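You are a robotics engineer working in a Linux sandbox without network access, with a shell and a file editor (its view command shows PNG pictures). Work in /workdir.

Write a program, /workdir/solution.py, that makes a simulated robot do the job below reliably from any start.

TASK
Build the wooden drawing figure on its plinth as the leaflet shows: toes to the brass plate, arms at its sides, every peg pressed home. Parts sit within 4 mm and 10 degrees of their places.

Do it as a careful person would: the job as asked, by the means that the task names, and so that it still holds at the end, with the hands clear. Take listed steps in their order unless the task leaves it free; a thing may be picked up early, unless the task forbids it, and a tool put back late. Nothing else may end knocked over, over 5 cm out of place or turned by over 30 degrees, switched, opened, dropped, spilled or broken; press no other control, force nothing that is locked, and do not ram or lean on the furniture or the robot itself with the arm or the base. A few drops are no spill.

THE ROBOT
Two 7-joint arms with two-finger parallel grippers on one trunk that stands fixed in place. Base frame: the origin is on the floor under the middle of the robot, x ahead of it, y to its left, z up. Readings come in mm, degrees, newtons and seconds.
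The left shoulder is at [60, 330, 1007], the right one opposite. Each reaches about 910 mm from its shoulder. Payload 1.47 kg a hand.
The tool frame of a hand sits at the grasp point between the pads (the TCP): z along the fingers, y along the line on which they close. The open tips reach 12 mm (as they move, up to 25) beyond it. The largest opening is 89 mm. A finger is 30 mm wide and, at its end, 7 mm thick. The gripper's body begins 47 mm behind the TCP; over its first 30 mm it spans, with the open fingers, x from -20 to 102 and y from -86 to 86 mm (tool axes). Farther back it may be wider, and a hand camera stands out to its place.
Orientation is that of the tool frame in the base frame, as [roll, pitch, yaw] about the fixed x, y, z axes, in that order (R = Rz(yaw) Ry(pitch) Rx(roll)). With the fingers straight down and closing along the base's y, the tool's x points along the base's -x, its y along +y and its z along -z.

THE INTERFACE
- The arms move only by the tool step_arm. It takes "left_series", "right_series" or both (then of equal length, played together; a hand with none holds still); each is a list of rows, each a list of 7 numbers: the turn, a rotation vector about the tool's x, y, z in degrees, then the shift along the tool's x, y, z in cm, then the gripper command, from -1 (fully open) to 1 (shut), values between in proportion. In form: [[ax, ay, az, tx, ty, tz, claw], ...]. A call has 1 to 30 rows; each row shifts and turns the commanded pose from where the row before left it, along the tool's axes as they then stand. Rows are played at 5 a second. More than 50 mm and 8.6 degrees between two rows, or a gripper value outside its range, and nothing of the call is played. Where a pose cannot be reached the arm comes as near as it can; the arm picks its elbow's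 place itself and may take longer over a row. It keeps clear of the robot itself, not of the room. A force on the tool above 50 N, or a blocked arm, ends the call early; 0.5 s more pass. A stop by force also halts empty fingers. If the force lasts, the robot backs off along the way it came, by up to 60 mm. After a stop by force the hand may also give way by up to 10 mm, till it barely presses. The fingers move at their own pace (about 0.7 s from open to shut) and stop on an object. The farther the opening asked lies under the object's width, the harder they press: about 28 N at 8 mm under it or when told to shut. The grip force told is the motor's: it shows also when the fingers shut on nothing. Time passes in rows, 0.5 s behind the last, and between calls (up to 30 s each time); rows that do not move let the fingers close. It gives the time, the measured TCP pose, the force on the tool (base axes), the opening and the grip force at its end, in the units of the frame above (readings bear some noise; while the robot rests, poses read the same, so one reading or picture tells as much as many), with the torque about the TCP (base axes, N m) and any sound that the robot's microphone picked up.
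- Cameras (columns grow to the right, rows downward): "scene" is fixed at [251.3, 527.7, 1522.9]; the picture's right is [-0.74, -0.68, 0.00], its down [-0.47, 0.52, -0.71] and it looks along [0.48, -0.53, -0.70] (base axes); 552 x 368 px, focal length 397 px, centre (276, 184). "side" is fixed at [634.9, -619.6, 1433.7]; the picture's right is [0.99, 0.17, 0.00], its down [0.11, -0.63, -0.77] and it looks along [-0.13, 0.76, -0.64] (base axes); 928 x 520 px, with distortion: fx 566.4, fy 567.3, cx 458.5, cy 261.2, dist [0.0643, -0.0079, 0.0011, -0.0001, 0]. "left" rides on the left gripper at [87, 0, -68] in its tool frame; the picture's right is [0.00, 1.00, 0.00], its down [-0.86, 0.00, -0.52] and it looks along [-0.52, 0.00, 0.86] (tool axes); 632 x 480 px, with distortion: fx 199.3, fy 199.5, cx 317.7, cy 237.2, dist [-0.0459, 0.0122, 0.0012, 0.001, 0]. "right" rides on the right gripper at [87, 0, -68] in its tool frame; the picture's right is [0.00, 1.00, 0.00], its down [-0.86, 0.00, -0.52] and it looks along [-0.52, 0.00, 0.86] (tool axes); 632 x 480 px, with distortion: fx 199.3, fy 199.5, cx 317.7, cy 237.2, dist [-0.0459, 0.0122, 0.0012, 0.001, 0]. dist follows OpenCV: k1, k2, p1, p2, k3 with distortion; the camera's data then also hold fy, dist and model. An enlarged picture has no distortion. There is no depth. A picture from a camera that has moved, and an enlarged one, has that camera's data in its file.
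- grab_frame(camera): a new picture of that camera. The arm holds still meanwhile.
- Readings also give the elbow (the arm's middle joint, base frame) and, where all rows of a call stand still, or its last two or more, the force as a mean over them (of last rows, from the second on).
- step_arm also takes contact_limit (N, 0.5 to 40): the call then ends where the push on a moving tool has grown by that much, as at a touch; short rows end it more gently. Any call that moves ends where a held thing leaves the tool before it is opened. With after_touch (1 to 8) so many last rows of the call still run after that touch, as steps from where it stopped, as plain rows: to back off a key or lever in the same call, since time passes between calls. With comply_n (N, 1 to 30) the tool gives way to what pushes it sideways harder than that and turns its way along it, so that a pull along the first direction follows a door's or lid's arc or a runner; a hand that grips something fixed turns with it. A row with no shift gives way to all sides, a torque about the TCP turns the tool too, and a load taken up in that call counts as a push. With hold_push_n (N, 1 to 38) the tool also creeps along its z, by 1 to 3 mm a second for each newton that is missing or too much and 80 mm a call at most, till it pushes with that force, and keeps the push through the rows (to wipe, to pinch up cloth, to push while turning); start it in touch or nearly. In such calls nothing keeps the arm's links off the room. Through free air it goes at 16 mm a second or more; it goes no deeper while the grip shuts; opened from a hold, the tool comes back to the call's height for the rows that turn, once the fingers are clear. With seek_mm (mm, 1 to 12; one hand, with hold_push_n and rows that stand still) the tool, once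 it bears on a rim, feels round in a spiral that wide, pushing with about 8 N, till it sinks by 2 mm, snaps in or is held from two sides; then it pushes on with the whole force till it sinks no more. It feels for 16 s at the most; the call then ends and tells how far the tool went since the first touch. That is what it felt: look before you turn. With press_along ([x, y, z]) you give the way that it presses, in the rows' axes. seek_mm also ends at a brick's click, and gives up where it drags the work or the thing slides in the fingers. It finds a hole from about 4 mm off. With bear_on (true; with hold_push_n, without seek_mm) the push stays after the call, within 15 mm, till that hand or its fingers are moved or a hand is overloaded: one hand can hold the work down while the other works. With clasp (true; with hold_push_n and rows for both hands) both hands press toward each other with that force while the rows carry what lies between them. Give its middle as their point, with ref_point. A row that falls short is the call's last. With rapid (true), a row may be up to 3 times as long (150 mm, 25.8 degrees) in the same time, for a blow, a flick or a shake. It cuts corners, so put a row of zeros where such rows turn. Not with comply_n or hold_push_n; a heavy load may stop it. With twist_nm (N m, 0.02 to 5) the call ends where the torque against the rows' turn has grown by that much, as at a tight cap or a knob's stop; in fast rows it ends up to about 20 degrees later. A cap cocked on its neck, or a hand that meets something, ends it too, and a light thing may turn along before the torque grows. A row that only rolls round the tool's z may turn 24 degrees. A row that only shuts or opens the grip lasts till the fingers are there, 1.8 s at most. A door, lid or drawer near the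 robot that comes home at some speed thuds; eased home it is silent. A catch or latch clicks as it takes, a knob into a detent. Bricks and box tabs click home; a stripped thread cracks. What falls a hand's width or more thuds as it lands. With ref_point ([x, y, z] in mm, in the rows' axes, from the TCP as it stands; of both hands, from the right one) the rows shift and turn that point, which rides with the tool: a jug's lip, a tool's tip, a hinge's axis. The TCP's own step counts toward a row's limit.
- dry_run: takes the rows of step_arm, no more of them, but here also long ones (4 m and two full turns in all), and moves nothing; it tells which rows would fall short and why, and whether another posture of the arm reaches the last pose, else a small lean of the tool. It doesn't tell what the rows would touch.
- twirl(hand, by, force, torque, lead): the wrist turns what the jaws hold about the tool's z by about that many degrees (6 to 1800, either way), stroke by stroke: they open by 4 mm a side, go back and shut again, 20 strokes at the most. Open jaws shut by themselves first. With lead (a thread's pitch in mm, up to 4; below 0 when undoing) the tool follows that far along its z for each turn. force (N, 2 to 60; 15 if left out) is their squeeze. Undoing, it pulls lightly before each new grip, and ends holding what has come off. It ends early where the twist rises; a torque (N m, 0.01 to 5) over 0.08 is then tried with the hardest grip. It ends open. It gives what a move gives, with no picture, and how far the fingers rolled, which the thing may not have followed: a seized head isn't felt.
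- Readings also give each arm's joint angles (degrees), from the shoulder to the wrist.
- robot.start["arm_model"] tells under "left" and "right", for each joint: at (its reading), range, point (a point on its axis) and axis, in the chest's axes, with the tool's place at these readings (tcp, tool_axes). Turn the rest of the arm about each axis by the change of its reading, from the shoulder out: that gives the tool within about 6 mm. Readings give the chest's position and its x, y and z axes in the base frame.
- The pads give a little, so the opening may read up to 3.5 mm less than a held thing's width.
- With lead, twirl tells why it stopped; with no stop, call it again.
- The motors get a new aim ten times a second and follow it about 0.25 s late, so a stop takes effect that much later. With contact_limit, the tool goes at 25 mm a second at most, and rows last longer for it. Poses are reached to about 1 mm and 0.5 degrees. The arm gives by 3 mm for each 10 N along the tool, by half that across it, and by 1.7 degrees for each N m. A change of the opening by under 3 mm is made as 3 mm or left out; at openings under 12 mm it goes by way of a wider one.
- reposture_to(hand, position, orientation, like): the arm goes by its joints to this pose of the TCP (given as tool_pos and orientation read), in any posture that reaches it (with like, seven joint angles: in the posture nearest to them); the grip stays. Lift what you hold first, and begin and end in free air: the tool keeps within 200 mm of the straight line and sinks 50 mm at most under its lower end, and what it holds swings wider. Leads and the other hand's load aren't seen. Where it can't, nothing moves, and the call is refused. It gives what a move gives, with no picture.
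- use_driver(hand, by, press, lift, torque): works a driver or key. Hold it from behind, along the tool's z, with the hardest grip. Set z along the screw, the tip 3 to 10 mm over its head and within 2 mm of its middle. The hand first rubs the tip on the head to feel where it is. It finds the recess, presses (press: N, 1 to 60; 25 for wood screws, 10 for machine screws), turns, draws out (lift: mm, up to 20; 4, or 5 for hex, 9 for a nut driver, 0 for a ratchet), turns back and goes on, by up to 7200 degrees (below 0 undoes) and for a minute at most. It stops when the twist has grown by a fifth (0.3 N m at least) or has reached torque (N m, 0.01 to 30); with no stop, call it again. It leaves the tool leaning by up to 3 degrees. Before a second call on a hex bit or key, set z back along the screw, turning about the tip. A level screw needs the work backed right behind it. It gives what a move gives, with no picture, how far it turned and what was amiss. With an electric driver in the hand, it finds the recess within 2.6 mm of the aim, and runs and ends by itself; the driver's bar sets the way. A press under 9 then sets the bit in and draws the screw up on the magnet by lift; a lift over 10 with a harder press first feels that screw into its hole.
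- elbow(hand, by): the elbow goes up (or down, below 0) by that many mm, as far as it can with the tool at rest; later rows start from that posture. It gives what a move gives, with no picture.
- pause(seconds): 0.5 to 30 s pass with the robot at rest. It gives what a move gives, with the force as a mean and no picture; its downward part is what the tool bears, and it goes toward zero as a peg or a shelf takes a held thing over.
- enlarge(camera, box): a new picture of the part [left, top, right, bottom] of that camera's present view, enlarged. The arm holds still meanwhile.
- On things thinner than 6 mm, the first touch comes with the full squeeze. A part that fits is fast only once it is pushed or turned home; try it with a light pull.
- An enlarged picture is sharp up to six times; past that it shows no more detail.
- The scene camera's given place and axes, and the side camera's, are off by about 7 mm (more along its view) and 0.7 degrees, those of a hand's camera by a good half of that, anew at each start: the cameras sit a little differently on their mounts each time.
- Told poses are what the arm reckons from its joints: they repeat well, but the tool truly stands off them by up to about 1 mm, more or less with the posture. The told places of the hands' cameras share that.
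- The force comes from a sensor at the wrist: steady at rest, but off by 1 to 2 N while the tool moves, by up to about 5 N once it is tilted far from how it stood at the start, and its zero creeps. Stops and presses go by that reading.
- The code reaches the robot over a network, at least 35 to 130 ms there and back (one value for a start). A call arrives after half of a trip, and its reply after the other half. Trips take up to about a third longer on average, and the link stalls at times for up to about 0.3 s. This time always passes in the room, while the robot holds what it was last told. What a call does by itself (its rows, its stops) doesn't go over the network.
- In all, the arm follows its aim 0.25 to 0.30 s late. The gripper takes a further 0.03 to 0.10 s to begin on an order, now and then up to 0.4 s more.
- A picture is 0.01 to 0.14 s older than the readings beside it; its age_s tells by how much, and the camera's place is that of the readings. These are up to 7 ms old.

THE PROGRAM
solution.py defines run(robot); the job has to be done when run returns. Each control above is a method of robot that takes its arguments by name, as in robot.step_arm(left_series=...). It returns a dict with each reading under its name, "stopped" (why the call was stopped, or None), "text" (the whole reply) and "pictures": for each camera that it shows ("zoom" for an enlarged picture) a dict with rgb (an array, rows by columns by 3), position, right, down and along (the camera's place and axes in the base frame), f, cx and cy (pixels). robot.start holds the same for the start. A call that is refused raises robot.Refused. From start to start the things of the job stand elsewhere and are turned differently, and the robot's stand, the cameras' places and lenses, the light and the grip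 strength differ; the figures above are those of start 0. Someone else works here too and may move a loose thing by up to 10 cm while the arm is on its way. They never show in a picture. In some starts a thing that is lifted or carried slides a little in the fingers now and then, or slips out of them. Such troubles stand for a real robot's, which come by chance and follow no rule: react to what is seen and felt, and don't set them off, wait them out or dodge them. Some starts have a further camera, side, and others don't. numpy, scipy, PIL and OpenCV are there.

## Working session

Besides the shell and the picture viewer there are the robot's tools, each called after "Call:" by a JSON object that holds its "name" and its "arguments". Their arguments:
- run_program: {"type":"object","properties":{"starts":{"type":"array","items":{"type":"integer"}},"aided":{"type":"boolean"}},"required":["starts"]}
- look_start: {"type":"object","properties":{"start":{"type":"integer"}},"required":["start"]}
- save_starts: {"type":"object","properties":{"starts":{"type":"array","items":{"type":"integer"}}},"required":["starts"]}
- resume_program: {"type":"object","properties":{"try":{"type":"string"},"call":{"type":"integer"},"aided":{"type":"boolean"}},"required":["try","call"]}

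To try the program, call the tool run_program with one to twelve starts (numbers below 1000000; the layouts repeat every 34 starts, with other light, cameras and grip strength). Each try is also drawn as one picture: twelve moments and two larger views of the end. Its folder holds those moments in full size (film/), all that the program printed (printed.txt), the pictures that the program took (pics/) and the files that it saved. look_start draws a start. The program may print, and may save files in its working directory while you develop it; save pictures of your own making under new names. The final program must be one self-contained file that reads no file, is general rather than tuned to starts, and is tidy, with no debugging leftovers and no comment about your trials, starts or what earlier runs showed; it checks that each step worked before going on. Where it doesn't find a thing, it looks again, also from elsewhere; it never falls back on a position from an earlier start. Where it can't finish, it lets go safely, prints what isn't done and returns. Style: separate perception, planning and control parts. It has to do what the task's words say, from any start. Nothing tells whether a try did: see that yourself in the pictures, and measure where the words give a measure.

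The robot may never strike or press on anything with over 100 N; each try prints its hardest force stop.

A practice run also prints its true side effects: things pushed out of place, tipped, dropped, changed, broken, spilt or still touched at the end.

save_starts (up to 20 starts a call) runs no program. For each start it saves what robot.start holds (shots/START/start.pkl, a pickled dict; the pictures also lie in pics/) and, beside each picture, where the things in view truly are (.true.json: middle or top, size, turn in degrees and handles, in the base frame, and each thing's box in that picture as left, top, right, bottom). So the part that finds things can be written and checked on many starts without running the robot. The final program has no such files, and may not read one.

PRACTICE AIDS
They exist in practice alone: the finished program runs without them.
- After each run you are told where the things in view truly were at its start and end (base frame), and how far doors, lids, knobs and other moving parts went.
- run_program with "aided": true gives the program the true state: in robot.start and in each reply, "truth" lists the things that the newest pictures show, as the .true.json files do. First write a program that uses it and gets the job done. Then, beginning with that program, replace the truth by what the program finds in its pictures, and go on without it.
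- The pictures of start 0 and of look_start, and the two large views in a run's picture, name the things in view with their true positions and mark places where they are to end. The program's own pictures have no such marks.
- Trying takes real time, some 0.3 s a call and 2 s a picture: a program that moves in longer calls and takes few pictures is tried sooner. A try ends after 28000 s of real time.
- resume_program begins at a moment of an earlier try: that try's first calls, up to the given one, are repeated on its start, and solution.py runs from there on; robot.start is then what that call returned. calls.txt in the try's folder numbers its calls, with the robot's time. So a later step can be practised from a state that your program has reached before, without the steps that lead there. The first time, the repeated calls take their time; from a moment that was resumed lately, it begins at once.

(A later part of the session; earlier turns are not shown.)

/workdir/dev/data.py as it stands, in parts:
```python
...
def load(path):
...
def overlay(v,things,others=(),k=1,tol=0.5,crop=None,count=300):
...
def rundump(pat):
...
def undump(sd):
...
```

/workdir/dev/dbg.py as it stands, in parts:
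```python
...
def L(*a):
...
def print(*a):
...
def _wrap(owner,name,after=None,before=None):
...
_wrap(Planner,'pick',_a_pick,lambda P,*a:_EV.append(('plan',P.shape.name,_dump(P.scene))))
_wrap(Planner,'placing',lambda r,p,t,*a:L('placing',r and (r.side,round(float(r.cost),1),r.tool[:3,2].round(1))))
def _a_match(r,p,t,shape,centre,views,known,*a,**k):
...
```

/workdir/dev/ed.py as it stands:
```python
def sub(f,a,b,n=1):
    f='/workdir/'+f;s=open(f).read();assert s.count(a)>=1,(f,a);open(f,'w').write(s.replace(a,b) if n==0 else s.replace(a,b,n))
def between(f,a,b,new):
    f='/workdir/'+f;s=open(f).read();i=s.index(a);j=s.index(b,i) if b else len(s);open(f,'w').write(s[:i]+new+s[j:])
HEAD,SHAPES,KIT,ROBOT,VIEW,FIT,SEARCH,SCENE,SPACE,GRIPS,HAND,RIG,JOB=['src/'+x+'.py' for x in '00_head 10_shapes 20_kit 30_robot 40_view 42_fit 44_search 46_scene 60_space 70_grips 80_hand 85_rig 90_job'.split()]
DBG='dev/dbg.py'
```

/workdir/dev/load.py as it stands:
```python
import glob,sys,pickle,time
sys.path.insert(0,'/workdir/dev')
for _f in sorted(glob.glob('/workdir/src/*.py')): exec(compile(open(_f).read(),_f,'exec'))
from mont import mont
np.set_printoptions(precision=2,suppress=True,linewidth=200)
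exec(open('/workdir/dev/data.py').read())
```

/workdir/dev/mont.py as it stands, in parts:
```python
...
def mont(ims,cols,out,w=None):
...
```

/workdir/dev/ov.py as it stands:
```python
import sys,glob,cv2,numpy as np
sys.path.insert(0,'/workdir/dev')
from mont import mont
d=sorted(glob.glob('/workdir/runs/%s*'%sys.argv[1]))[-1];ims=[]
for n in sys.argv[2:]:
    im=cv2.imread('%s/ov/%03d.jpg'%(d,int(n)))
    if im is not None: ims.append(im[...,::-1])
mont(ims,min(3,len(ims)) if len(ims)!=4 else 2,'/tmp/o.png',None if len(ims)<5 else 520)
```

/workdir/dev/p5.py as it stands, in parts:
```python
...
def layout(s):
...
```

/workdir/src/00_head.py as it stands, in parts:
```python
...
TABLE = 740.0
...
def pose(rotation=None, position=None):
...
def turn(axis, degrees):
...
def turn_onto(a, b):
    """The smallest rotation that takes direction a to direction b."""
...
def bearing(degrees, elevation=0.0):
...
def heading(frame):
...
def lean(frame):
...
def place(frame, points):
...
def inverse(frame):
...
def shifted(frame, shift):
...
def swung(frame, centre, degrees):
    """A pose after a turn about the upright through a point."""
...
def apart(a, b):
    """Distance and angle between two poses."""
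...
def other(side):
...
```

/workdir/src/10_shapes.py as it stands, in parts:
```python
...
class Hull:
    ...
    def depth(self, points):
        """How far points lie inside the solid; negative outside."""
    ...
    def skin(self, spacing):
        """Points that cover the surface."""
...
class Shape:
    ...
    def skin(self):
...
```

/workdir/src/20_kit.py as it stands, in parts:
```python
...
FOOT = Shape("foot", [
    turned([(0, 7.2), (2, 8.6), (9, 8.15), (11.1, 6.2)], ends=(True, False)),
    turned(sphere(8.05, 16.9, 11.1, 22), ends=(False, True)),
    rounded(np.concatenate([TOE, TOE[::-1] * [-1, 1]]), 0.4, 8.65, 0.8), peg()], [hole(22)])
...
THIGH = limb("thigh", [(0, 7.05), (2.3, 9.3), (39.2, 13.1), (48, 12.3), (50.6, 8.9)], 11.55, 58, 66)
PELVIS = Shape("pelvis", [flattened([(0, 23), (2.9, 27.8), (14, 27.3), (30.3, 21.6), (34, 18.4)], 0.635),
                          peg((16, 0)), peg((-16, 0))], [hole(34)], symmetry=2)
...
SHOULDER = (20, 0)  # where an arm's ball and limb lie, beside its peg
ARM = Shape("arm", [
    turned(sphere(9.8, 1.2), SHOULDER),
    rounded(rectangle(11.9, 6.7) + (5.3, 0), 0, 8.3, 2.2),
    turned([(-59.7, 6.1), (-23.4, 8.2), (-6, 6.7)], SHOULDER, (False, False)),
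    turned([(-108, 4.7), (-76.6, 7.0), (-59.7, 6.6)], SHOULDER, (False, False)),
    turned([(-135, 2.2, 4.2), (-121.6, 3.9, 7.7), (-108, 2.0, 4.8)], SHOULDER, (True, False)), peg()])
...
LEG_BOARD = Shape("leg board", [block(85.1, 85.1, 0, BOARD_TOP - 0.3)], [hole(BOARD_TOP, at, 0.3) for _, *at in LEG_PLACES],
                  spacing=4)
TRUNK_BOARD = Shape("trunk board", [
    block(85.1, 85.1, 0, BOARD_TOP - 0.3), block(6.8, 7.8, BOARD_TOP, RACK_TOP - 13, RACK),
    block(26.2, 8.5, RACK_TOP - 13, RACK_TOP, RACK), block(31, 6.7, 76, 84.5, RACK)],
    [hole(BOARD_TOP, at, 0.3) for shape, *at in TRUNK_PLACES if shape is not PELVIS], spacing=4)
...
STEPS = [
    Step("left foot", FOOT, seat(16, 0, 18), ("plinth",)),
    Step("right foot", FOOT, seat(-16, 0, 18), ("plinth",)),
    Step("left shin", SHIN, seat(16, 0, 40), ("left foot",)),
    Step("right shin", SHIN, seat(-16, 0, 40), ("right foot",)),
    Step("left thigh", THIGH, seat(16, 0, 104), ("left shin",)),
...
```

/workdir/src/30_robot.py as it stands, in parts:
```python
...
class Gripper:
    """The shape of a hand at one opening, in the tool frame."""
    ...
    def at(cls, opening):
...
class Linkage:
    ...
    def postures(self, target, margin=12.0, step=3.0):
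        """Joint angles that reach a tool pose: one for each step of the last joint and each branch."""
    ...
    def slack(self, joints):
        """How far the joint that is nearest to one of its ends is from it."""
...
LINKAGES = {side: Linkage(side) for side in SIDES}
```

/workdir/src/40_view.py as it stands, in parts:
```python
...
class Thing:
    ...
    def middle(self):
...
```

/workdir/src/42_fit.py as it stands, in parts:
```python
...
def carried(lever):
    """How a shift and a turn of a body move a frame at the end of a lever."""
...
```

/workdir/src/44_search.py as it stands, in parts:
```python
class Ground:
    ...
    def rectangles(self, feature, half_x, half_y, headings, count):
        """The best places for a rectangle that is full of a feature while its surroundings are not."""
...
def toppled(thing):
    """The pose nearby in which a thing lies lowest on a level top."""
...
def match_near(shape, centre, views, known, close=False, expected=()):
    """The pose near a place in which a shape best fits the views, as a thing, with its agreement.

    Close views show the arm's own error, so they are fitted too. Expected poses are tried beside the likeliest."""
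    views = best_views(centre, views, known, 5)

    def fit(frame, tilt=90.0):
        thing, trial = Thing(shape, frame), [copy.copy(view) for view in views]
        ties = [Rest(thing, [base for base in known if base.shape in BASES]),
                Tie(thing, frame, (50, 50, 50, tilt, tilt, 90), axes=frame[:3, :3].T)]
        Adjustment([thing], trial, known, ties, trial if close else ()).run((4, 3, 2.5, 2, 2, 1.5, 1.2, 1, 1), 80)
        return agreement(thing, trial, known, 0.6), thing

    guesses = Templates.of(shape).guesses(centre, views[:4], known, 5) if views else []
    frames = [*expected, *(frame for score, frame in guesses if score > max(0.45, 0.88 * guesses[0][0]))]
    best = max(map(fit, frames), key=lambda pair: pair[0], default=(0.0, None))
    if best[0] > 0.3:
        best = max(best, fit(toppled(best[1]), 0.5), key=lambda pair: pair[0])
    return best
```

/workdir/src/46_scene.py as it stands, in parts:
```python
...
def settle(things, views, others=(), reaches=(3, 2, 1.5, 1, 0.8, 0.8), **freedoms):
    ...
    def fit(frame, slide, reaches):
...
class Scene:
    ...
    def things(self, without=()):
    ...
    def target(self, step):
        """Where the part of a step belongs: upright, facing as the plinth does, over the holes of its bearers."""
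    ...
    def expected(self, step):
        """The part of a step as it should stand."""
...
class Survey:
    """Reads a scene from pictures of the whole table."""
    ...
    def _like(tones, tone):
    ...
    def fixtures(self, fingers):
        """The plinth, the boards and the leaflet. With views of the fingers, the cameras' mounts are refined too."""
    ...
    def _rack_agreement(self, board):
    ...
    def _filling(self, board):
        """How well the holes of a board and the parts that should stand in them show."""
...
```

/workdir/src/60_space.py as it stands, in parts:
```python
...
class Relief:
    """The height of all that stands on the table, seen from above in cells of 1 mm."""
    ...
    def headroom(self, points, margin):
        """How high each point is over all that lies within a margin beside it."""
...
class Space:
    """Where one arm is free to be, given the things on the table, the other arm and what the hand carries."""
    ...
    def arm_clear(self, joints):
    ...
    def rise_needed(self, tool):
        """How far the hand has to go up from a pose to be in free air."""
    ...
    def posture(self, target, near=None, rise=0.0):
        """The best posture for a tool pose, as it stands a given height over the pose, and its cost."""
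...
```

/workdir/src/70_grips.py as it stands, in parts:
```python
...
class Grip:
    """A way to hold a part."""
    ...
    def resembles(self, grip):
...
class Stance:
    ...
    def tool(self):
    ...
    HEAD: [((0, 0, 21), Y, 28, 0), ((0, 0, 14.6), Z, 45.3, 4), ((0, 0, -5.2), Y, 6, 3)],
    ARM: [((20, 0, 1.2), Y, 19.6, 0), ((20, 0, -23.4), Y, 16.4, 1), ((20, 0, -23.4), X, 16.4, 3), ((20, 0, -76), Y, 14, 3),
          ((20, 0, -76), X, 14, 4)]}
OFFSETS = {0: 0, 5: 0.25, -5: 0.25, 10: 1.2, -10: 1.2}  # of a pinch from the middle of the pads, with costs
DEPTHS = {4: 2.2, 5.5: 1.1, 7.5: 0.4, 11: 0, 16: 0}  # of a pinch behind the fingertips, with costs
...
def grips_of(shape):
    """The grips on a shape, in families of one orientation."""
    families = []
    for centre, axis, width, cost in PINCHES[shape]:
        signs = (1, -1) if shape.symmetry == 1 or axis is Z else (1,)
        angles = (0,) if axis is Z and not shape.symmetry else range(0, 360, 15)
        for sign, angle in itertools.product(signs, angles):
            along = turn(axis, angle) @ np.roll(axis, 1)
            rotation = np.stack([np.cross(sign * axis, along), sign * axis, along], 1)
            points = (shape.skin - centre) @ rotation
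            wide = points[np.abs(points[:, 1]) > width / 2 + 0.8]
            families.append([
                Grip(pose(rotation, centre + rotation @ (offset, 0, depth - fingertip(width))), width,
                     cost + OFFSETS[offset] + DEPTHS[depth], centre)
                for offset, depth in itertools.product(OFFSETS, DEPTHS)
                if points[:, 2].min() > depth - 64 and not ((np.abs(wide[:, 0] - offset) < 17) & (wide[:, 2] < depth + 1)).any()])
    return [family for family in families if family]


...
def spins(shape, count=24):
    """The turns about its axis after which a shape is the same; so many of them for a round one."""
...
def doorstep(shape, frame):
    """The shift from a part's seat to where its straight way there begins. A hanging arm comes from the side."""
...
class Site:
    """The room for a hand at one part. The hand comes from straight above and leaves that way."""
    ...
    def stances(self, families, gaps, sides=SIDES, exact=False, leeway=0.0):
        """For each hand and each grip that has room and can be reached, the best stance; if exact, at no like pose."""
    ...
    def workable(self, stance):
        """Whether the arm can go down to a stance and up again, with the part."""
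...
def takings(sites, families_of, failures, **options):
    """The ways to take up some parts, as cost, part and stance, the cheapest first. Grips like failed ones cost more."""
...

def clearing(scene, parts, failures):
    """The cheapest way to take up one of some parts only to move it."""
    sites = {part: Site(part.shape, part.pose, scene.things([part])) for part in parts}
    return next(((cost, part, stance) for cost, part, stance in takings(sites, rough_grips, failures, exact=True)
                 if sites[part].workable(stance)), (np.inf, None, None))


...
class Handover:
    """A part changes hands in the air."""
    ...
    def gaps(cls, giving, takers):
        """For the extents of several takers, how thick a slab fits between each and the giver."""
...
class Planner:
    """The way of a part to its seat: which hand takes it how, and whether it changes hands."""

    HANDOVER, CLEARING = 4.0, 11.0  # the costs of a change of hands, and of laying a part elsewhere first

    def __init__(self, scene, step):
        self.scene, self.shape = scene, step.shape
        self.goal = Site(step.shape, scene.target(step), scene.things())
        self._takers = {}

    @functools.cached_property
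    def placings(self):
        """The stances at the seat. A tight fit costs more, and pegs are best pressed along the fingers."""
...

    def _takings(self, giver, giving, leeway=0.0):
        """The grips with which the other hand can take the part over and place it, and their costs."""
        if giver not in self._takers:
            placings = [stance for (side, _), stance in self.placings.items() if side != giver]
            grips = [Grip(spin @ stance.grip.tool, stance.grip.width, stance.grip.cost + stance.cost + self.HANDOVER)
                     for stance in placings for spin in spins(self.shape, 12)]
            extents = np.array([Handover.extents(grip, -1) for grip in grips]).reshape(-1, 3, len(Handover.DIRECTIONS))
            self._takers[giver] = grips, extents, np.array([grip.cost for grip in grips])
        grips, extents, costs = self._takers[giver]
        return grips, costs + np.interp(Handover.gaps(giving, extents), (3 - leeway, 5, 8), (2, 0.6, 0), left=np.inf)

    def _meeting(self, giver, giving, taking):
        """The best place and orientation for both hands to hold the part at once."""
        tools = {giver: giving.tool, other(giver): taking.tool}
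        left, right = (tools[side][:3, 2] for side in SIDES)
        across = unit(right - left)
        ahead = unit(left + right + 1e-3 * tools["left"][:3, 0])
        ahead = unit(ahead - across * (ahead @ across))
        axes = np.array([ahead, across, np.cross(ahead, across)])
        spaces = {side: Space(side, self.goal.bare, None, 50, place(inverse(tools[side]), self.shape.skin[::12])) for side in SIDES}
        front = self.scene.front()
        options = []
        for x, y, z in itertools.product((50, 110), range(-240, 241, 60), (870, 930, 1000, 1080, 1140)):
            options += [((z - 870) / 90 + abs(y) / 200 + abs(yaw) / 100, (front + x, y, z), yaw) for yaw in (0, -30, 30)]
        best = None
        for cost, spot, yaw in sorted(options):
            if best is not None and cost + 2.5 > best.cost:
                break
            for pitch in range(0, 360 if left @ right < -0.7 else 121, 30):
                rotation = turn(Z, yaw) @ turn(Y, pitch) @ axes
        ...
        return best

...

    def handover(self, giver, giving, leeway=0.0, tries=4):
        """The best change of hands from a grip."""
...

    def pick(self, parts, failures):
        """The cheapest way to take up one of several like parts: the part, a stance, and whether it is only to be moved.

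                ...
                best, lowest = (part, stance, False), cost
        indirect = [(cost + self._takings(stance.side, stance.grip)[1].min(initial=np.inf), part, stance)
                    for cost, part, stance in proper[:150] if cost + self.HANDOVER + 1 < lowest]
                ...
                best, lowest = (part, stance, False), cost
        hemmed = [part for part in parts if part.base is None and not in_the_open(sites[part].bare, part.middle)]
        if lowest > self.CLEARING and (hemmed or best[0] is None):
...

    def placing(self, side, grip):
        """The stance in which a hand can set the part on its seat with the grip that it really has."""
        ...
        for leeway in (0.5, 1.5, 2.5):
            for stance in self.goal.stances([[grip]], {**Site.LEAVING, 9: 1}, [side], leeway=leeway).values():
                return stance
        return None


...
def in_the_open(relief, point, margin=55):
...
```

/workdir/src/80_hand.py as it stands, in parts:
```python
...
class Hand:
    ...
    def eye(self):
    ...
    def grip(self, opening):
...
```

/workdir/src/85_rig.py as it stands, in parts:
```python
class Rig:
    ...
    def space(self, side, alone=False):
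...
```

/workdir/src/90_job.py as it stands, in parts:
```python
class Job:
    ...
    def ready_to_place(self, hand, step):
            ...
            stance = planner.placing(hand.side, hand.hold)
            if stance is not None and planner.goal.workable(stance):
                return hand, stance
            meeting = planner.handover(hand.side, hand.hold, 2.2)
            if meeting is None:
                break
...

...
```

```bash
cd /workdir; cat > dev/p6.py <<'EOF'
exec(open('/workdir/dev/load.py').read())
def planned(run,shape,k=0):
    d,mounts,view=rundump(run[:-1]+'['+run[-1]+']')
    ev=[e for e in d['events'] if e[0]=='plan' and e[1]==shape.name];sc=undump(ev[k][2])
    st=max([s for s in STEPS if s.shape is shape and s.name not in sc.figure],key=lambda s:sc.target(s)[0,3])
    return sc,st,[p for p in sc.loose if p.shape is shape]
def summary(stances):
    G={}
    for (side,g),s in stances.items():
        k=(side,g.pinch,g.width);z=tuple(np.round(g.tool[:3,2],1)+0.);G.setdefault(k,{});G[k][z]=min(G[k].get(z,99),s.cost+g.cost)
    for k,v in G.items(): print('  ',*k,' '.join('(%.1f,%.1f,%.1f):%.1f'%(*z,c) for z,c in sorted(v.items(),key=lambda i:i[1])[:6]),len(v))
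EOF
cat > /tmp/t.py <<'EOF'
exec(open('/workdir/dev/p6.py').read())
for run,sh,k in (('039_start80',FOOT,5),('039_start76',ARM,0)):
    sc,st,parts=planned(run,sh,k);P=Planner(sc,st);print(run,st.name,sc.target(st)[:3,3]);summary(P.placings)
    for p in parts:
        print('take',p.middle,p.pose[:3,0],p.pose[:3,2]);summary(Site(sh,p.pose,sc.things([p])).stances(grips_of(sh),Site.TAKING))
EOF
python3 /tmp/t.py; python3 dev/ov.py 039_start76 158 171
```

```text
039_start80 right foot [708.98  44.98 757.84]
   left (0, -2, 6) 17.5 (0.0,0.0,-1.0):4.7 (0.0,0.3,-1.0):6.1 (0.0,0.5,-0.9):8.0 (0.0,0.7,-0.7):8.2 (0.0,0.9,-0.5):9.7 5
   left (0, 0, 16.9) 16.1 (0.0,0.3,-1.0):2.7 (0.0,0.5,-0.9):2.7 (0.0,0.7,-0.7):2.9 (0.0,0.9,-0.5):3.2 (0.0,0.0,-1.0):3.3 (-0.3,0.0,-1.0):5.4 10
   left (0, -16, 6.5) 18 (0.0,0.0,-1.0):5.6 (0.0,0.3,-1.0):6.8 (0.0,0.5,-0.9):7.1 (0.0,0.7,-0.7):7.3 (0.0,0.9,-0.5):9.5 5
   left (0, -10.9, 6.5) 39 (0.0,0.0,-1.0):6.1 (-0.3,0.0,-1.0):7.6 (-0.5,0.0,-0.9):7.9 (-0.7,0.0,-0.7):8.2 (-1.0,0.0,-0.3):11.1 (-0.9,0.0,-0.5):11.6 6
   right (0, -10.9, 6.5) 39 (-0.3,0.0,-1.0):7.8 (-0.5,0.0,-0.9):7.9 (-0.7,0.0,-0.7):8.2 (-0.9,0.0,-0.5):11.4 (-1.0,0.0,-0.3):12.5 5
   right (0, 0, 16.9) 16.1 (-0.3,0.0,-1.0):5.5 (-0.5,0.0,-0.9):6.7 (-0.9,0.0,-0.5):7.4 (-1.0,0.0,-0.3):8.7 4
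take [749.19 407.95 748.35] [0.02 0.05 1.  ] [-0.83  0.56 -0.01]
   left (0, -19, 4.5) 8.3 (-1.0,0.0,0.0):3.1 1
   left (0, -24, 4.5) 8.3 (-1.0,0.0,0.0):2.5 (-1.0,0.3,0.0):4.4 2
   left (0, -10.9, 6.5) 39 (-1.0,0.0,0.0):5.2 (-1.0,0.0,-0.3):6.3 (-0.9,0.0,-0.5):6.7 (-0.7,0.0,-0.7):6.8 (-0.5,0.0,-0.9):7.3 5
   left (0, 0, 16.9) 16.1 (-1.0,0.0,0.0):6.6 1
   left (0, 0, 7) 30 (-1.0,0.0,0.0):4.0 (-1.0,0.3,0.0):4.8 (-0.9,0.5,0.0):5.0 (-0.7,0.7,0.0):5.0 4
take [669.03 429.97 748.77] [-0.05  0.02  1.  ] [-0.98 -0.17 -0.05]
   left (0, -19, 4.5) 8.3 (-1.0,0.0,0.0):3.0 (-1.0,-0.3,0.0):3.4 (-0.9,-0.5,0.0):4.6 (-0.7,0.7,0.0):5.7 4
   left (0, -24, 4.5) 8.3 (-1.0,0.0,0.0):2.3 (-1.0,-0.3,0.0):3.6 (-0.9,-0.5,0.0):3.8 (-0.7,-0.7,0.0):4.0 (-0.7,0.7,0.0):4.1 5
   left (0, -10.9, 6.5) 39 (-1.0,0.0,0.0):4.2 (-1.0,0.0,-0.3):5.4 (-0.9,0.0,-0.5):5.5 (-1.0,0.0,0.3):5.5 (-0.7,0.0,-0.7):5.5 (-0.5,0.0,-0.9):6.0 6
   left (0, 0, 16.9) 16.1 (-1.0,0.0,0.0):6.2 1
   left (0, 0, 7) 30 (-1.0,0.0,0.0):3.4 (-1.0,0.3,0.0):4.7 (-1.0,-0.3,0.0):4.8 (-0.9,0.5,0.0):5.0 (-0.9,-0.5,0.0):5.0 (-0.7,0.7,0.0):5.1 8
039_start76 left arm [ 709.42 -143.04 1018.44]
   left (20, 0, 1.2) 19.6 (0.9,0.0,-0.5):4.5 (1.0,0.0,-0.3):6.8 2
   right (20, 0, 1.2) 19.6 (-0.7,0.0,-0.7):1.7 (-0.9,0.0,-0.5):1.9 (-0.5,0.0,-0.9):1.9 (-1.0,0.0,-0.3):2.2 (-1.0,0.0,0.0):2.7 (-0.3,0.0,-1.0):3.0 7
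   right (20, 0, -23.4) 16.4 (-0.9,0.0,-0.5):6.3 (-0.7,0.0,-0.7):6.3 (-1.0,0.0,-0.3):6.5 (-1.0,0.0,0.0):6.7 (-0.5,0.0,-0.9):6.7 5
take [ 746.9  -333.71  840.85] [ 0.06 -1.   -0.  ] [-0. -0.  1.]
   right (20, 0, 1.2) 19.6 (0.3,0.0,-1.0):1.9 (0.5,0.0,-0.9):2.0 (0.0,0.0,-1.0):2.1 (0.7,0.0,-0.7):2.2 (-0.3,0.0,-1.0):2.8 5
   right (20, 0, -23.4) 16.4 (-0.5,0.0,-0.9):5.4 1
take [ 741.43 -275.17  841.19] [-0.07  1.   -0.01] [0.01 0.01 1.  ]
   right (20, 0, 1.2) 19.6 (0.3,0.0,-1.0):1.9 (0.0,0.0,-1.0):1.9 (0.5,0.0,-0.9):2.3 (-0.3,0.0,-1.0):2.4 (0.7,0.0,-0.7):2.9 (-0.5,0.0,-0.9):3.3 7[ WARN:0@0.039] global loadsave.cpp:275 findDecoder imread_('/workdir/runs/039_start76/ov/171.jpg'): can't open/read file: check file path/integrity
```

View /tmp/o.png

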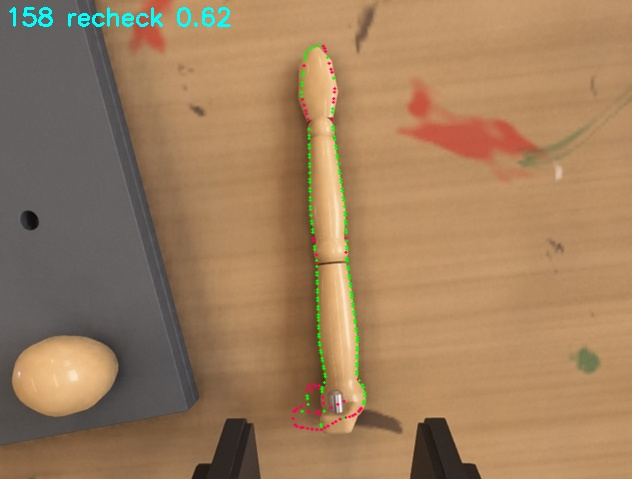

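```bash
cd /workdir; cat >> dev/p6.py <<'EOF'
def why(site,stance):
    load=place(inverse(stance.grip.tool),site.shape.skin[::12]);space=Space(stance.side,site.bare,None,stance.opening,load)
    outside=shifted(stance.tool,doorstep(site.shape,site.frame));o=''
    if site.shape is ARM and site.bare.headroom(place(outside,Gripper.at(stance.opening).points),7).min()<0: o+='door '
    for n,(tool,rise) in enumerate(((stance.tool,45),(outside,space.rise_needed(outside)))):
        if space.posture(tool,None,rise)[0] is None:
            J=space.linkage.postures(tool);o+='P%d(rise %.0f n %d clear %d; 0:%s) '%(n,rise,len(J),space.arm_clear(J).sum() if len(J) else 0,space.posture(tool,None,0)[0] is not None)
    return o or 'ok'
def directs(sc,st,parts,n=6):
    P=Planner(sc,st);sites={p:Site(p.shape,p.pose,sc.things([p])) for p in parts};proper=takings(sites,lambda p:grips_of(p.shape),[])
    D=sorted([(c+P.placings[s.side,s.grip].cost,p,s) for c,p,s in proper if (s.side,s.grip) in P.placings],key=lambda o:o[0]);seen=set()
    for c,p,s in D:
        k=(p,s.side,tuple(s.grip.tool[:3,:3].round(1).ravel()))
        if k not in seen and len(seen)<n: seen.add(k);print('  %.1f'%c,p.middle.round(),s.side,s.grip.width,s.grip.tool[:3,2].round(1),'take:',why(sites[p],s),'place:',why(P.goal,P.placings[s.side,s.grip]))
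    print('  indirect',sorted(round(float(c+P._takings(s.side,s.grip)[1].min(initial=np.inf)),1) for c,p,s in proper[:150])[:8],'hemmed',[not in_the_open(sites[p].bare,p.middle) for p in parts])
EOF
cat > /tmp/t.py <<'EOF'
exec(open('/workdir/dev/p6.py').read())
for run,sh,k in (('039_start80',FOOT,2),('039_start80',FOOT,5),('039_start80',FOOT,10),('039_start76',ARM,0)):
    print(run,k);directs(*planned(run,sh,k))
EOF
python3 /tmp/t.py
```

```text
039_start80 2
  indirect [inf, inf, inf, inf, inf, inf, inf, inf] hemmed [False, False]
039_start80 5
  indirect [inf, inf, inf, inf, inf, inf, inf, inf] hemmed [False, False]
039_start80 10
  indirect [18.8, 19.1, 19.2, 19.4, inf, inf, inf, inf] hemmed [False, False]
039_start76 0
  5.0 [ 741. -275.  841.] right 19.6 [-0.5  0.  -0.9] take: door P0(rise 45 n 30 clear 30; 0:True) P1(rise 72 n 0 clear 0; 0:False)  place: ok
  5.1 [ 741. -275.  841.] right 19.6 [-0.3  0.  -1. ] take: door P1(rise 57 n 23 clear 23; 0:True)  place: P0(rise 45 n 28 clear 28; 0:True) 
  5.5 [ 747. -334.  841.] right 19.6 [-0.3  0.  -1. ] take: P0(rise 45 n 28 clear 28; 0:True) P1(rise 0 n 0 clear 0; 0:False)  place: P0(rise 45 n 28 clear 28; 0:True) 
  5.6 [ 747. -334.  841.] right 19.6 [-0.3  0.  -1. ] take: P0(rise 45 n 28 clear 28; 0:True) P1(rise 0 n 0 clear 0; 0:False)  place: P0(rise 45 n 28 clear 28; 0:True) 
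  9.9 [ 747. -334.  841.] right 16.4 [-0.5  0.  -0.9] take: P0(rise 45 n 25 clear 25; 0:True) P1(rise 0 n 0 clear 0; 0:False)  place: ok
  9.9 [ 747. -334.  841.] right 16.4 [-0.5  0.  -0.9] take: P0(rise 45 n 25 clear 25; 0:True) P1(rise 0 n 0 clear 0; 0:False)  place: ok
  indirect [inf, inf, inf, inf, inf, inf, inf, inf] hemmed [True, True]
```

```bash
cd /workdir; cat > /tmp/e.py <<'EOF'
exec(open('/workdir/dev/ed.py').read())
between(GRIPS,'    ARM: [((20, 0, 1.2), Y, 19.6, 0)','OFFSETS =','''    ARM: [((20, 0, 1.2), bearing(90, tilt), 19.6, abs(tilt) / 15) for tilt in (0, -20, 20)]
    + [((20, 0, -23.4), bearing(angle), 16.4, 1 + abs(angle - 90) / 45) for angle in range(0, 180, 30)]
    + [((20, 0, -76), Y, 14, 3), ((20, 0, -76), X, 14, 4)]}
''')
sub(GRIPS,'along = turn(axis, angle) @ np.roll(axis, 1)','along = turn(axis, angle) @ turn_onto(Z, axis) @ X')
between(GRIPS,'    def _takings(self, giver','    def _meeting(','''    def _takers(self, side, relay):
        """The grips with which a hand can place the part, or as a relay hand it back to be placed; extents and costs."""
        if (side, relay) not in self._known_takers:
            if relay:
                onward = [(grip, self.RELAY + self._changes(side, grip)[1].min(initial=np.inf))
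                          for family in grips_of(self.shape) for grip in sorted(family, key=lambda grip: grip.cost)[:12]]
            else:
                onward = [(stance.grip, stance.cost) for stance in self.placings.values() if stance.side == side]
            grips = [Grip(spin @ grip.tool, grip.width, grip.cost + cost + self.HANDOVER)
                     for grip, cost in onward if np.isfinite(cost) for spin in spins(self.shape, 12)]
            extents = np.array([Handover.extents(grip, -1) for grip in grips]).reshape(-1, 3, len(Handover.DIRECTIONS))
            self._known_takers[side, relay] = grips, extents, np.array([grip.cost for grip in grips])
        return self._known_takers[side, relay]

    def _changes(self, giver, giving, relay=False, leeway=0.0):
        """The grips with which the other hand may take the part over, and what the way to the seat costs with each."""
        grips, extents, costs = self._takers(other(giver), relay)
        return grips, costs + np.interp(Handover.gaps(giving, extents), (3 - leeway, 5, 8), (2, 0.6, 0), left=np.inf)

''')
sub(GRIPS,'self._takers = {}','self._known_takers = {}')
sub(GRIPS,'''    HANDOVER, CLEARING = 4.0, 11.0  # the costs of a change of hands, and of laying a part elsewhere first
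''','''    HANDOVER, RELAY, CLEARING = 4.0, 1.5, 11.0  # the costs of a change of hands, of a second one, and of laying aside
''')
between(GRIPS,'    def handover(self, giver','    def pick(self','''    def handover(self, giver, giving, relay=False, leeway=0.0):
        """The best change of hands from a grip, after which the part can be placed or, as a relay, handed back."""
        grips, costs = self._changes(giver, giving, relay, leeway)
        ranked = [grips[n] for n in np.argsort(costs)[:np.isfinite(costs).sum()]]
        for grip in varied(ranked, Grip.resembles, 6):
            if self.handover(other(giver), grip) if relay else self.placing(other(giver), grip):
                meeting = self._meeting(giver, giving, grip)
                if meeting is not None:
                    return meeting
        return None

''')
between(GRIPS,'        indirect = [(cost + self._takings','        hemmed = [','''        for relay in (False, True):
            indirect = [(cost + self._changes(stance.side, stance.grip, relay)[1].min(initial=np.inf), part, stance)
                        for cost, part, stance in proper[:200] if cost + (1 + relay) * (self.HANDOVER + self.RELAY) < lowest]
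            for cost, part, stance in varied(sorted(indirect, key=lambda option: option[0]), alike, 6):
                if cost < lowest and sites[part].workable(stance) and self.handover(stance.side, stance.grip, relay):
                    best, lowest = (part, stance, False), cost
''')
sub(GRIPS,'''def clearing(scene''','''def alike(a, b):
    """Whether two ways to take up a part are much the same."""
    return a[1] is b[1] and a[2].side == b[2].side and a[2].grip.resembles(b[2].grip)


def varied(options, same, count):
    """The first so many of some options, without those that are the same as an earlier one."""
    chosen = []
    for option in options:
        if len(chosen) < count and not any(same(option, earlier) for earlier in chosen):
            chosen.append(option)
    return chosen


def clearing(scene''')
sub(GRIPS,'''[side], leeway=leeway).values():
                return stance''','''[side], leeway=leeway).values():
                return stance if self.goal.workable(stance) else None''')
sub(JOB,'''            if stance is not None and planner.goal.workable(stance):
                return hand, stance
            meeting = planner.handover(hand.side, hand.hold, 2.2)
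''','''            if stance is not None:
                return hand, stance
            meeting = planner.handover(hand.side, hand.hold, False, 2.2) or planner.handover(hand.side, hand.hold, True, 1)
''')
sub(SEARCH,'''    if best[0] > 0.3:
        best = max(best, fit(toppled(best[1]), 0.5), key=lambda pair: pair[0])
''','''    if best[0] > 0.3:
        rolls = [best[1].pose @ swung(np.eye(4), np.r_[SHOULDER, 0], angle) for angle in range(45, 360, 45) if shape is ARM]
        best = max(best, fit(toppled(best[1]), 0.5), *map(fit, rolls), key=lambda pair: pair[0])
''')
sub(DBG,"_wrap(Planner,'placing',lambda r,p,t,*a:L(","_wrap(Planner,'placing',lambda r,p,t,P,side,g:g is _J[0].hands[side].hold and L(")
EOF
python3 /tmp/e.py; sed -i 's/P._takings(/P._changes(/' dev/p6.py; cat > /tmp/t.py <<'EOF'
exec(open('/workdir/dev/p6.py').read())
for run,sh,k in (('039_start80',FOOT,2),('039_start80',FOOT,5),('039_start80',FOOT,10),('039_start76',ARM,0),('039_start76',ARM,2),('039_start76',ARM,4)):
    sc,st,parts=planned(run,sh,k);t=time.time();P=Planner(sc,st);p,s,mv=P.pick(parts,[]);print(run,k,mv,P.note,s and (s.side,s.grip.width,s.grip.tool[:3,2].round(1)),'%.0f s'%(time.time()-t))
    side,g=s.side,s.grip
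    for n in range(3):
        if mv or P.placing(side,g): break
        m=P.handover(side,g,False,2.2) or P.handover(side,g,True,1);side=other(side);print('   ->',side,m.grip.width,m.grip.tool[:3,2].round(1),'gap %.1f'%Handover.gaps(g,Handover.extents(m.grip,-1)[None])[0]);g=m.grip
EOF
python3 /tmp/t.py
```

```text
039_start80 2 False (np.float64(18.375612473542887), False) ('left', 30, array([-1.,  0., -0.])) 3 s
   -> right 8.3 [ 0.  1. -0.] gap 7.8
   -> left 16.1 [ 0.   0.3 -1. ] gap 6.0
039_start80 5 False (np.float64(17.755561831549542), False) ('left', 30, array([-1.,  0., -0.])) 3 s
   -> right 8.3 [ 0.  1. -0.] gap 7.8
   -> left 16.1 [ 0.   0.3 -1. ] gap 6.0
039_start80 10 False (np.float64(18.345514946125846), False) ('left', 30, array([-1.,  0., -0.])) 2 s
   -> right 8.3 [ 0.  1. -0.] gap 7.8
   -> left 16.1 [ 0.   0.3 -1. ] gap 6.0
039_start76 0 False (np.float64(6.221613103137737), True) ('right', 19.6, array([ 0. ,  0.3, -0.9])) 2 s
039_start76 2 False (np.float64(17.671999184571153), False) ('right', 16.4, array([ 0.9, -0.5,  0. ])) 4 s
   -> left 19.6 [ 0.7  0.2 -0.7] gap 7.2
039_start76 4 False (np.float64(11.252792863326023), False) ('right', 16.4, array([ 0.9, -0.5,  0. ])) 1 s
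   -> left 19.6 [-0.9  0.  -0.5] gap 5.5
```

```bash
cd /workdir; cat > dev/p7.py <<'EOF'
__name__='x';exec(open('/workdir/dev/p5.py').read())
for s in eval(sys.argv[1]):
    sc=layout(s);o='%2d '%s;done=set()
    for shape in dict.fromkeys(x.shape for x in STEPS):
        for st in sorted([x for x in STEPS if x.shape is shape],key=lambda x:-sc.target(x)[0,3]):
            P=Planner(sc,st);parts=[p for p in sc.loose if p.shape is shape];p,t,mv=P.pick(parts,[])
            if p is None or mv or P.note[0]>12: o+=' %s:%s'%(st.name,'NONE' if p is None else 'M' if mv else '%.0f%s'%(P.note[0],'' if P.note[1] else 'H'))
            sc.loose.remove(p if p in parts else parts[0]);sc.figure[st.name]=sc.expected(st)
    print(o,flush=True)
EOF
ls shots | wc -l; (nohup python3 dev/p7.py 'range(34)' > /tmp/p7.txt 2>&1 &) ; for s in 70 89 78 72 75 79; do echo "== $s"; grep -B3 -A1 ">> [a-z]" runs/039_start$s/log.txt | grep -v STATE | cut -c1-200; done
```

```text
34
== 70
 688 recheck thigh 0.65 [-1.4 -0.1 -0.4] [ 0.5 -4.1  0. ] v 70
 693 creep left [-1.  -0.4  0.4] F [-0.3 -0.1  0.7] 
 694 shut left 0.00
 696 >> thigh: the fingers did not take it as planned
 716   match thigh 0.60 [525. 282. 756.] [525. 280. 758.] lean 86 [71, 72]
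--
 844   match pelvis 0.31 [525. 279. 751.] [525. 283. 761.] lean 8 [81, 82]
 844   match arm 0.24 [525. 279. 751.] [559. 269. 754.] lean 87 [81, 82]
 844   match head 0.34 [525. 279. 751.] [530. 279. 757.] lean 56 [81, 82]
 861 >> thigh: the right arm was held up: None
 940 recheck chest 0.57 [0.1 0.9 0.6] [0.8 0.7 0.4] v 83
== 89
 566 shut left 24.80
 569 held thigh 0.87 [ 0.  -0.2 -0.3] [ 0.8 -0.   0.3] v [58] cpu 0
 569 placing ('left', 1.2, array([ 0.5, -0.2, -0.9]))
 572 >> thigh: the left arm was held up: None
 572 LAY
--
 794 recheck pelvis 0.88 [-1.1  0.2 -0.2] [ 0.   0.1 -0.2] v 78
 806 creep left [-0.3  1.5 -1.1] F [ 0.3 -0.1  0.5] 
 807 shut left 34.80
 810 >> pelvis: the left hand was held up: out of reach
 810 LAY
== 78
 647 creep right [ 0.1  1.8 -2.2] F [0.4 0.  0.2] 
 648 shut right 35.20
 651    ! step_arm stopped in row 5 (right hand): the held thing left the tool; the commanded pose is now the measured one
 652 >> pelvis: the right hand was held up: stopped in row 5 (right hand): the held thing left the tool; the commanded pose is now the measured one
 731 recheck chest 0.71 [-0.2  0.4  1.4] [ 1.1 -0.3 -0.1] v 69
--
 772 held pelvis 0.87 [-0.1 -0.5 -0.5] [ 0.9  1.  -1.4] v [78] cpu 0
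 772 placing ('right', 1.2, array([ 0.3,  0.4, -0.9]))
 774    ! reposture_to heard: thud stopped (right hand): the held thing left the tool; the commanded pose is now the measured one
 774 >> pelvis: the right arm was held up: stopped (right hand): the held thing left the tool; the commanded pose is now the measured one
 855 recheck chest 0.77 [-0.4  0.5  1.2] [ 0.2  0.4 -0. ] v 79
== 72
 356 held foot 0.72 [0.7 0.8 1. ] [ 1.1 -2.9  0.2] v [38] cpu 0
 356 handed right
 356 placing None
 356 >> foot: it can't be placed from this grip
 356 LAY
== 75
 644 recheck thigh 0.57 [ 1.5  4.2 -0.2] [ 0.1  1.  -0.1] v 63
 649 creep left [-0.8 -0.7  0.7] F [-0.4 -0.3  0.1] 
 651 shut left 0.00
 653 >> thigh: the fingers did not take it as planned
 675   match thigh 0.41 [575. 332. 759.] [580. 324. 762.] lean 88 [64, 65]
== 79
 349 DONE left foot
 349 plan NONE
 349 >> foot: there is no way to take it
 430 recheck chest 0.56 [-0.5 -0.2  1.4] [ 0.1  0.8 -0.5] v 38
--
 695 PLAN shin lean 85 [609. 130. 749.] left HANDOVER cost 13.38 w 72.00 open 88.00 tilt 5 cpu 4
 714 recheck shin 0.30 [ 0.4 -3.9  0.3] [0.6 2.7 5.5] v 73
 714 >> shin: it is not where it was seen
 736   match shin 0.42 [609. 124. 750.] [609. 106. 749.] lean 87 [74, 75]
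```

```bash
cd /workdir; grep -B9 ">> thigh: the fingers" runs/039_start70/log.txt | cut -c1-160|grep -v STATE;  grep -B6 ">> thigh: the fingers" runs/039_start75/log.txt | cut -c1-160 | grep -v STATE; grep -B14 ">> foot: it can" runs/039_start72/log.txt | cut -c1-150 | grep -v STATE; cp runs/039_start70/ov/070.jpg /tmp/a.jpg; cp runs/039_start75/ov/063.jpg /tmp/b.jpg; python3 -c "
import cv2,numpy as np
cv2.imwrite('/tmp/o.png',np.hstack([cv2.imread(f) for f in ('/tmp/a.jpg','/tmp/b.jpg','/workdir/runs/039_start79/ov/073.jpg')])[:,:])"
```

```text
 670 press 17 3.4:-0 3.2:2 3.1:5 3.1:10 2.9:14 2.4:17* 2.5:1 lat 0.8 off [-0.9  0.6]
 673 seated thigh 0.79 [-0.6  0.2  0.3] [-0.  -0.5  0. ] v [68, 69]
 673 check right thigh dz 0.3 yaw 0.0 v 69 0.76 cam [-1.2 -0.1 -0.2]
 673 DONE right thigh
 673 PLAN thigh lean 88 [527. 282. 758.] left direct cost 6.11 w 26.20 open 42.20 tilt 30 cpu 3
 688 recheck thigh 0.65 [-1.4 -0.1 -0.4] [ 0.5 -4.1  0. ] v 70
 693 creep left [-1.  -0.4  0.4] F [-0.3 -0.1  0.7] 
 694 shut left 0.00
 696 >> thigh: the fingers did not take it as planned
 635 DONE left thigh
 635 PLAN thigh lean 85 [573. 327. 759.] left direct cost 5.18 w 26.20 open 42.20 tilt 30 cpu 3
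 644 recheck thigh 0.57 [ 1.5  4.2 -0.2] [ 0.1  1.  -0.1] v 63
 649 creep left [-0.8 -0.7  0.7] F [-0.4 -0.3  0.1] 
 651 shut left 0.00
 653 >> thigh: the fingers did not take it as planned
 316 PLAN foot lean 94 [508. 308. 749.] left HANDOVER cost 12.12 w 8.30 open 24.30 tilt 5 cpu 1
 324 recheck foot 0.82 [-0.2  1.7  0. ] [-0.1  0.   0.1] v 32
 328 creep left [ 0.8 -0.7 -0.1] F [ 0.  -0.1 -0.2] 
 329 shut left 8.10
 332 held foot 0.91 [-0.  -0.4  0. ] [-0.6 -0.3  2.2] v [33] cpu 0
 332 placing None
 332 HANDOVER [521.   5. 860.] w 16.10 gap 8.28
 348 held foot 0.76 [-2.5 -0.5  0. ] [0.8 0.6 0.8] v [34, 35] cpu 0
 350 held foot 0.79 [ 0.3 -0.1  0.1] [ 0.4 -0.5  0.3] v [36, 37] cpu 0
 352 creep right [-0.1  0.4 -0. ] F [0.2 0.  0. ] 
 353 shut right 14.80
 356 held foot 0.72 [0.7 0.8 1. ] [ 1.1 -2.9  0.2] v [38] cpu 0
 356 handed right
 356 placing None
 356 >> foot: it can't be placed from this grip
```

View /tmp/o.png

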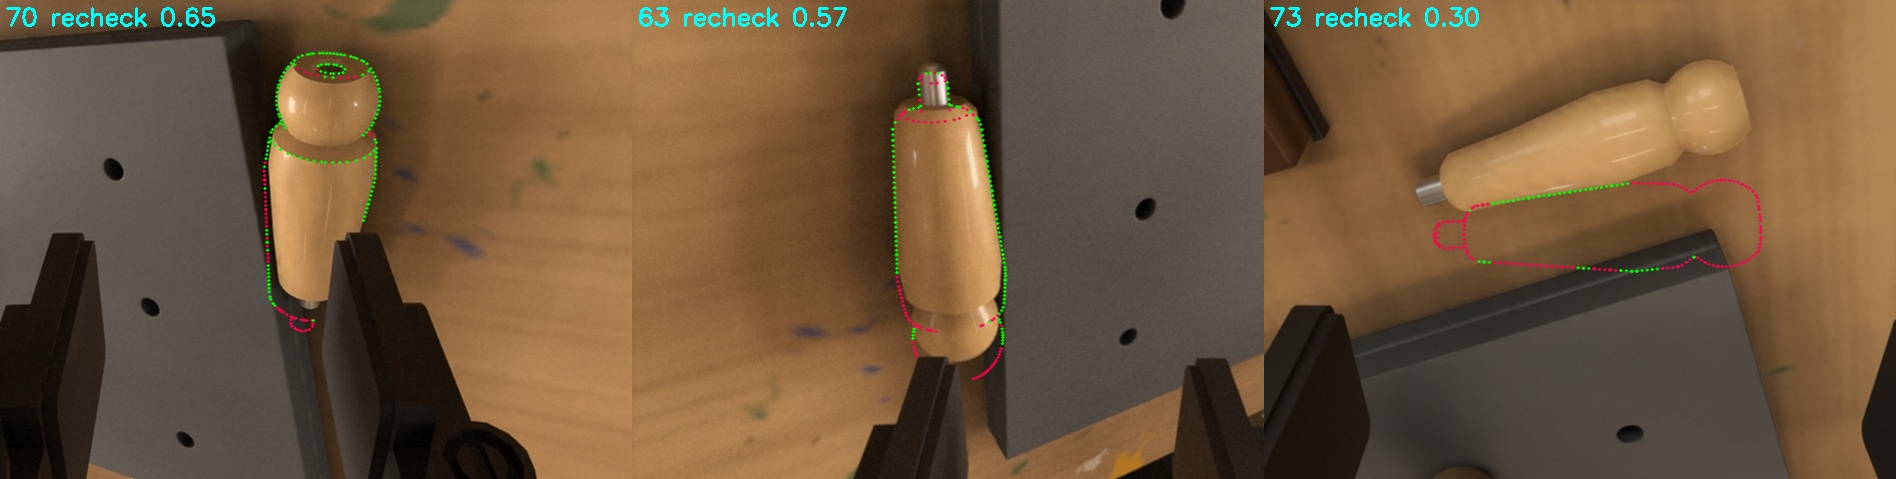

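```bash
cd /workdir; cat > /tmp/e.py <<'EOF'
exec(open('/workdir/dev/ed.py').read())
between(FIT,'        heights = corners[:, 2] - TABLE\n','def carried','''        supports = [(corners, TABLE)]
        for base in self.bases:
            slab, local = base.shape.hulls[0], place(inverse(base.pose), corners)
            top = slab.corners[:, 2].max()
            supports.append((corners[slab.depth(local * (1, 1, 0) + top / 2 * Z) > 1.5], TABLE + top))
        lowest, level = min(((over[np.argmin(over[:, 2])], level) for over, level in supports if len(over)),
                            key=lambda support: abs(support[0][2] - support[1]))
        return [(self.thing, carried(lowest - self.thing.middle)[2:3] / 0.3)], np.array([level - lowest[2]]) / 0.3


''')
EOF
python3 /tmp/e.py; cat > /tmp/t.py <<'EOF'
exec(open('/workdir/dev/p6.py').read())
for run,ns,c in (('039_start70',(71,72),(525,282,756)),('039_start75',(64,65),(575,332,759))):
    d,mounts,view=rundump(run[:-1]+'['+run[-1]+']');sc,st,parts=planned(run,THIGH,1)
    s,p=match_near(THIGH,np.array(c,float),[view(n) for n in ns],sc.things(parts),True,[parts[0].pose]);print(s,p.middle,lean(p.pose))
for run,t in (('039_start70',861),('039_start89',572)):
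    d,mounts,view=rundump(run[:-1]+'['+run[-1]+']')
    for r in d['rep']:
        if t-4<r[0]<t and r[-1] is not None:
            K=LINKAGES[r[1]];print(run,'%.0f'%r[0],r[1],'from',r[2].round(),'like',r[3].round(),'off',(r[-1]-r[3]).round(1),apart(K.tool(r[-1]),K.tool(r[3])),K.tool(r[3])[:3,3],'slack %.0f'%K.slack(r[3]))
sc,st,parts=planned('039_start89',PELVIS,0);p,s,mv=Planner(sc,st).pick(parts,[]);print(s.side,s.tool[:3,3],s.tool[:3,2]);J=Space(s.side,Relief(sc.things())).posture(s.tool)[0];print(J,LINKAGES[s.side].slack(J))
EOF
python3 /tmp/t.py; grep -n "def follow" -A22 src/30_robot.py; cat /tmp/p7.txt
```

```text
0.8693687961050163 [524.17 278.22 751.76] 84.85721693364314
0.8420504752721454 [572.89 324.27 751.69] 84.84834137306842
039_start70 858 right from [ 0.  9.  4. 98.  3. 90.  4.] like [ 6. 24.  3. 88.  4. 95.  8.] off [-0.3 -0.   0.4 -0.  -0.2 -0.1  0.3] (np.float64(0.8571196335932207), np.float64(0.2702844742155231)) [ 523.69 -247.56  945.52] slack 83
039_start70 859 right from [ 5. 24.  3. 88.  4. 95.  8.] like [  8.  39.   4.  77.   5. 100.  11.] off [-0.3 -0.8  0.1 -0.1 -0.2 -0.9  0.4] (np.float64(9.24565832056545), np.float64(1.9246017598223857)) [ 530.61 -212.44  877.08] slack 78
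039_start89 569 left from [  6.  16.   6. 134.  26.   1. -30.] like [ 13.  -1. -15. 125.  29.  -7. -46.] off [-5.  -0.1  4.   0.4 -3.7 -0.1  3.4] (np.float64(4.712367493711151), np.float64(0.5397621365146814)) [ 677.42  410.03 1112.47] slack 56
039_start89 572 left from [  8.  -1. -10. 126.  25.  -7. -42.] like [  7.  12. -19. 126.   0. -19. -74.] off [ 1.3  0.1 -1.5  0.1 -0.6  0.   0.8] (np.float64(0.8324636761029431), np.float64(0.14615286541629996)) [ 700.3   451.19 1027.62] slack 55
left [615.95 -67.22 787.55] [ 0.03 -0.5  -0.87]
[ 22.05  45.32  10.83  89.02  32.32  33.76 -83.  ] 72.67934620669408
148:    def follow(self, joints, target):
149-        """The posture that results when the tool is led straight to a pose nearby; None where it can't follow."""
150-        scale = np.array([1, 1, 1, 200, 200, 200])
151-        for _ in range(40):
152-            now = self.tool(joints)
153-            error = np.r_[target[:3, 3] - now[:3, 3], to_rotvec(target[:3, :3] @ now[:3, :3].T)] * scale
154-            size = np.linalg.norm(error)
155-            if size < 0.2:
156-                return joints
157-            jacobian = self.jacobian(joints) * scale[:, None]
158-            step = jacobian.T @ np.linalg.solve(jacobian @ jacobian.T + 100 * np.eye(6), error * min(1, 30 / size))
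159-            joints = joints + np.degrees(step)
160-            if self.slack(joints) < 6:
161-                break
162-        return None
163-
164-    def give(self, joints, force, at):
165-        """The shift and the rotation vector by which the tool gives way to a force that acts at a point."""
166-        tool, jacobian = self.tool(joints), self.jacobian(joints)
167-        moment = np.cross(at - tool[:3, 3], force)
168-        motion = jacobian @ (self.SOFTNESS * (jacobian.T @ np.r_[force, moment]))
169-        lengthwise = tool[:3, 2] * (tool[:3, 2] @ force)
170-        return motion[:3] + 0.32 * lengthwise + 0.18 * (force - lengthwise), motion[3:] + 2.6e-5 * moment
```

```bash
cd /workdir; awk '$1>696 && $1<1000' runs/039_start70/log.txt | grep -v "STATE\|  match" | cut -c1-170 | head -12; cat > /tmp/t.py <<'EOF'
exec(open('/workdir/dev/p6.py').read());exec(open('/workdir/dev/s9.py').read())
d,mounts,view=rundump('039_start7[0]')
print([(e[1],e[2]) for e in d['events'] if e[0]=='survey'])
views=[view(n) for n in range(73,81)];S=Survey(views)
slabs=[Thing(LEG_BOARD,f) for f in S.ground.rectangles(S._like(S.tones,S.GREY),85,85,range(0,90,3),2)];settle(slabs,views,reaches=S.ROUGH)
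for slab in slabs: print(slab.middle,heading(slab.pose),[round(S._rack_agreement(Thing(TRUNK_BOARD,slab.pose@pose(turn(Z,a)))),2) for a in range(0,360,90)],[round(S._filling(Thing(LEG_BOARD,slab.pose@pose(turn(Z,a)))),2) for a in range(0,360,90)])
sc=S.fixtures([]);print([(b.shape.name,b.middle,heading(b.pose)) for b in sc.boards])
mont([overlay(v,sc.things()) for v in views[4:]],2,'/tmp/o.png')
EOF
python3 /tmp/t.py
```

```text
 789 recheck chest 0.57 [0.2 0.7 0.5] [ 1.1 -0.   0.1] v 73
 861 >> thigh: the right arm was held up: None
 940 recheck chest 0.57 [0.1 0.9 0.6] [0.8 0.7 0.4] v 83
 973 surveyed cpu 14 missing [] plinth [589.1 -20. ] -103.1 leaflet [787. 156.] -89
 973 PLAN thigh lean 88 [526. 279. 758.] left direct cost 7.00 w 26.20 open 42.20 tilt 30 cpu 4
 986 recheck thigh 0.71 [-0.8  0.6 -0.7] [-2.6 -2.8  1.4] v 93
 990 creep left [ 0.3 -0.2 -0.9] F [ 0.   0.1 -0.3] 
 992 shut left 25.20
 994 held thigh 0.73 [ 0.2 -0.8  0.3] [-0.2  2.6 -1.1] v [94] cpu 0
 994 placing ('left', 1.9, array([1. , 0.3, 0. ]))
[(0, 20), (83, 93)]
[565.61 180.58 748.79] 0.15644899340539573 [0.56, 0.58, 0.53, 0.6] [0.61, 0.66, 0.62, 0.7]
[ 569.48 -215.48  748.61] 1.4298141237913633 [0.43, 0.46, 0.46, 0.55] [0.49, 0.51, 0.49, 0.52]
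[('leg board', array([ 569.48, -215.48,  748.61]), np.float64(-88.5701864394727)), ('trunk board', array([565.61, 180.57, 821.94]), np.float64(-89.84355073537293))]
```

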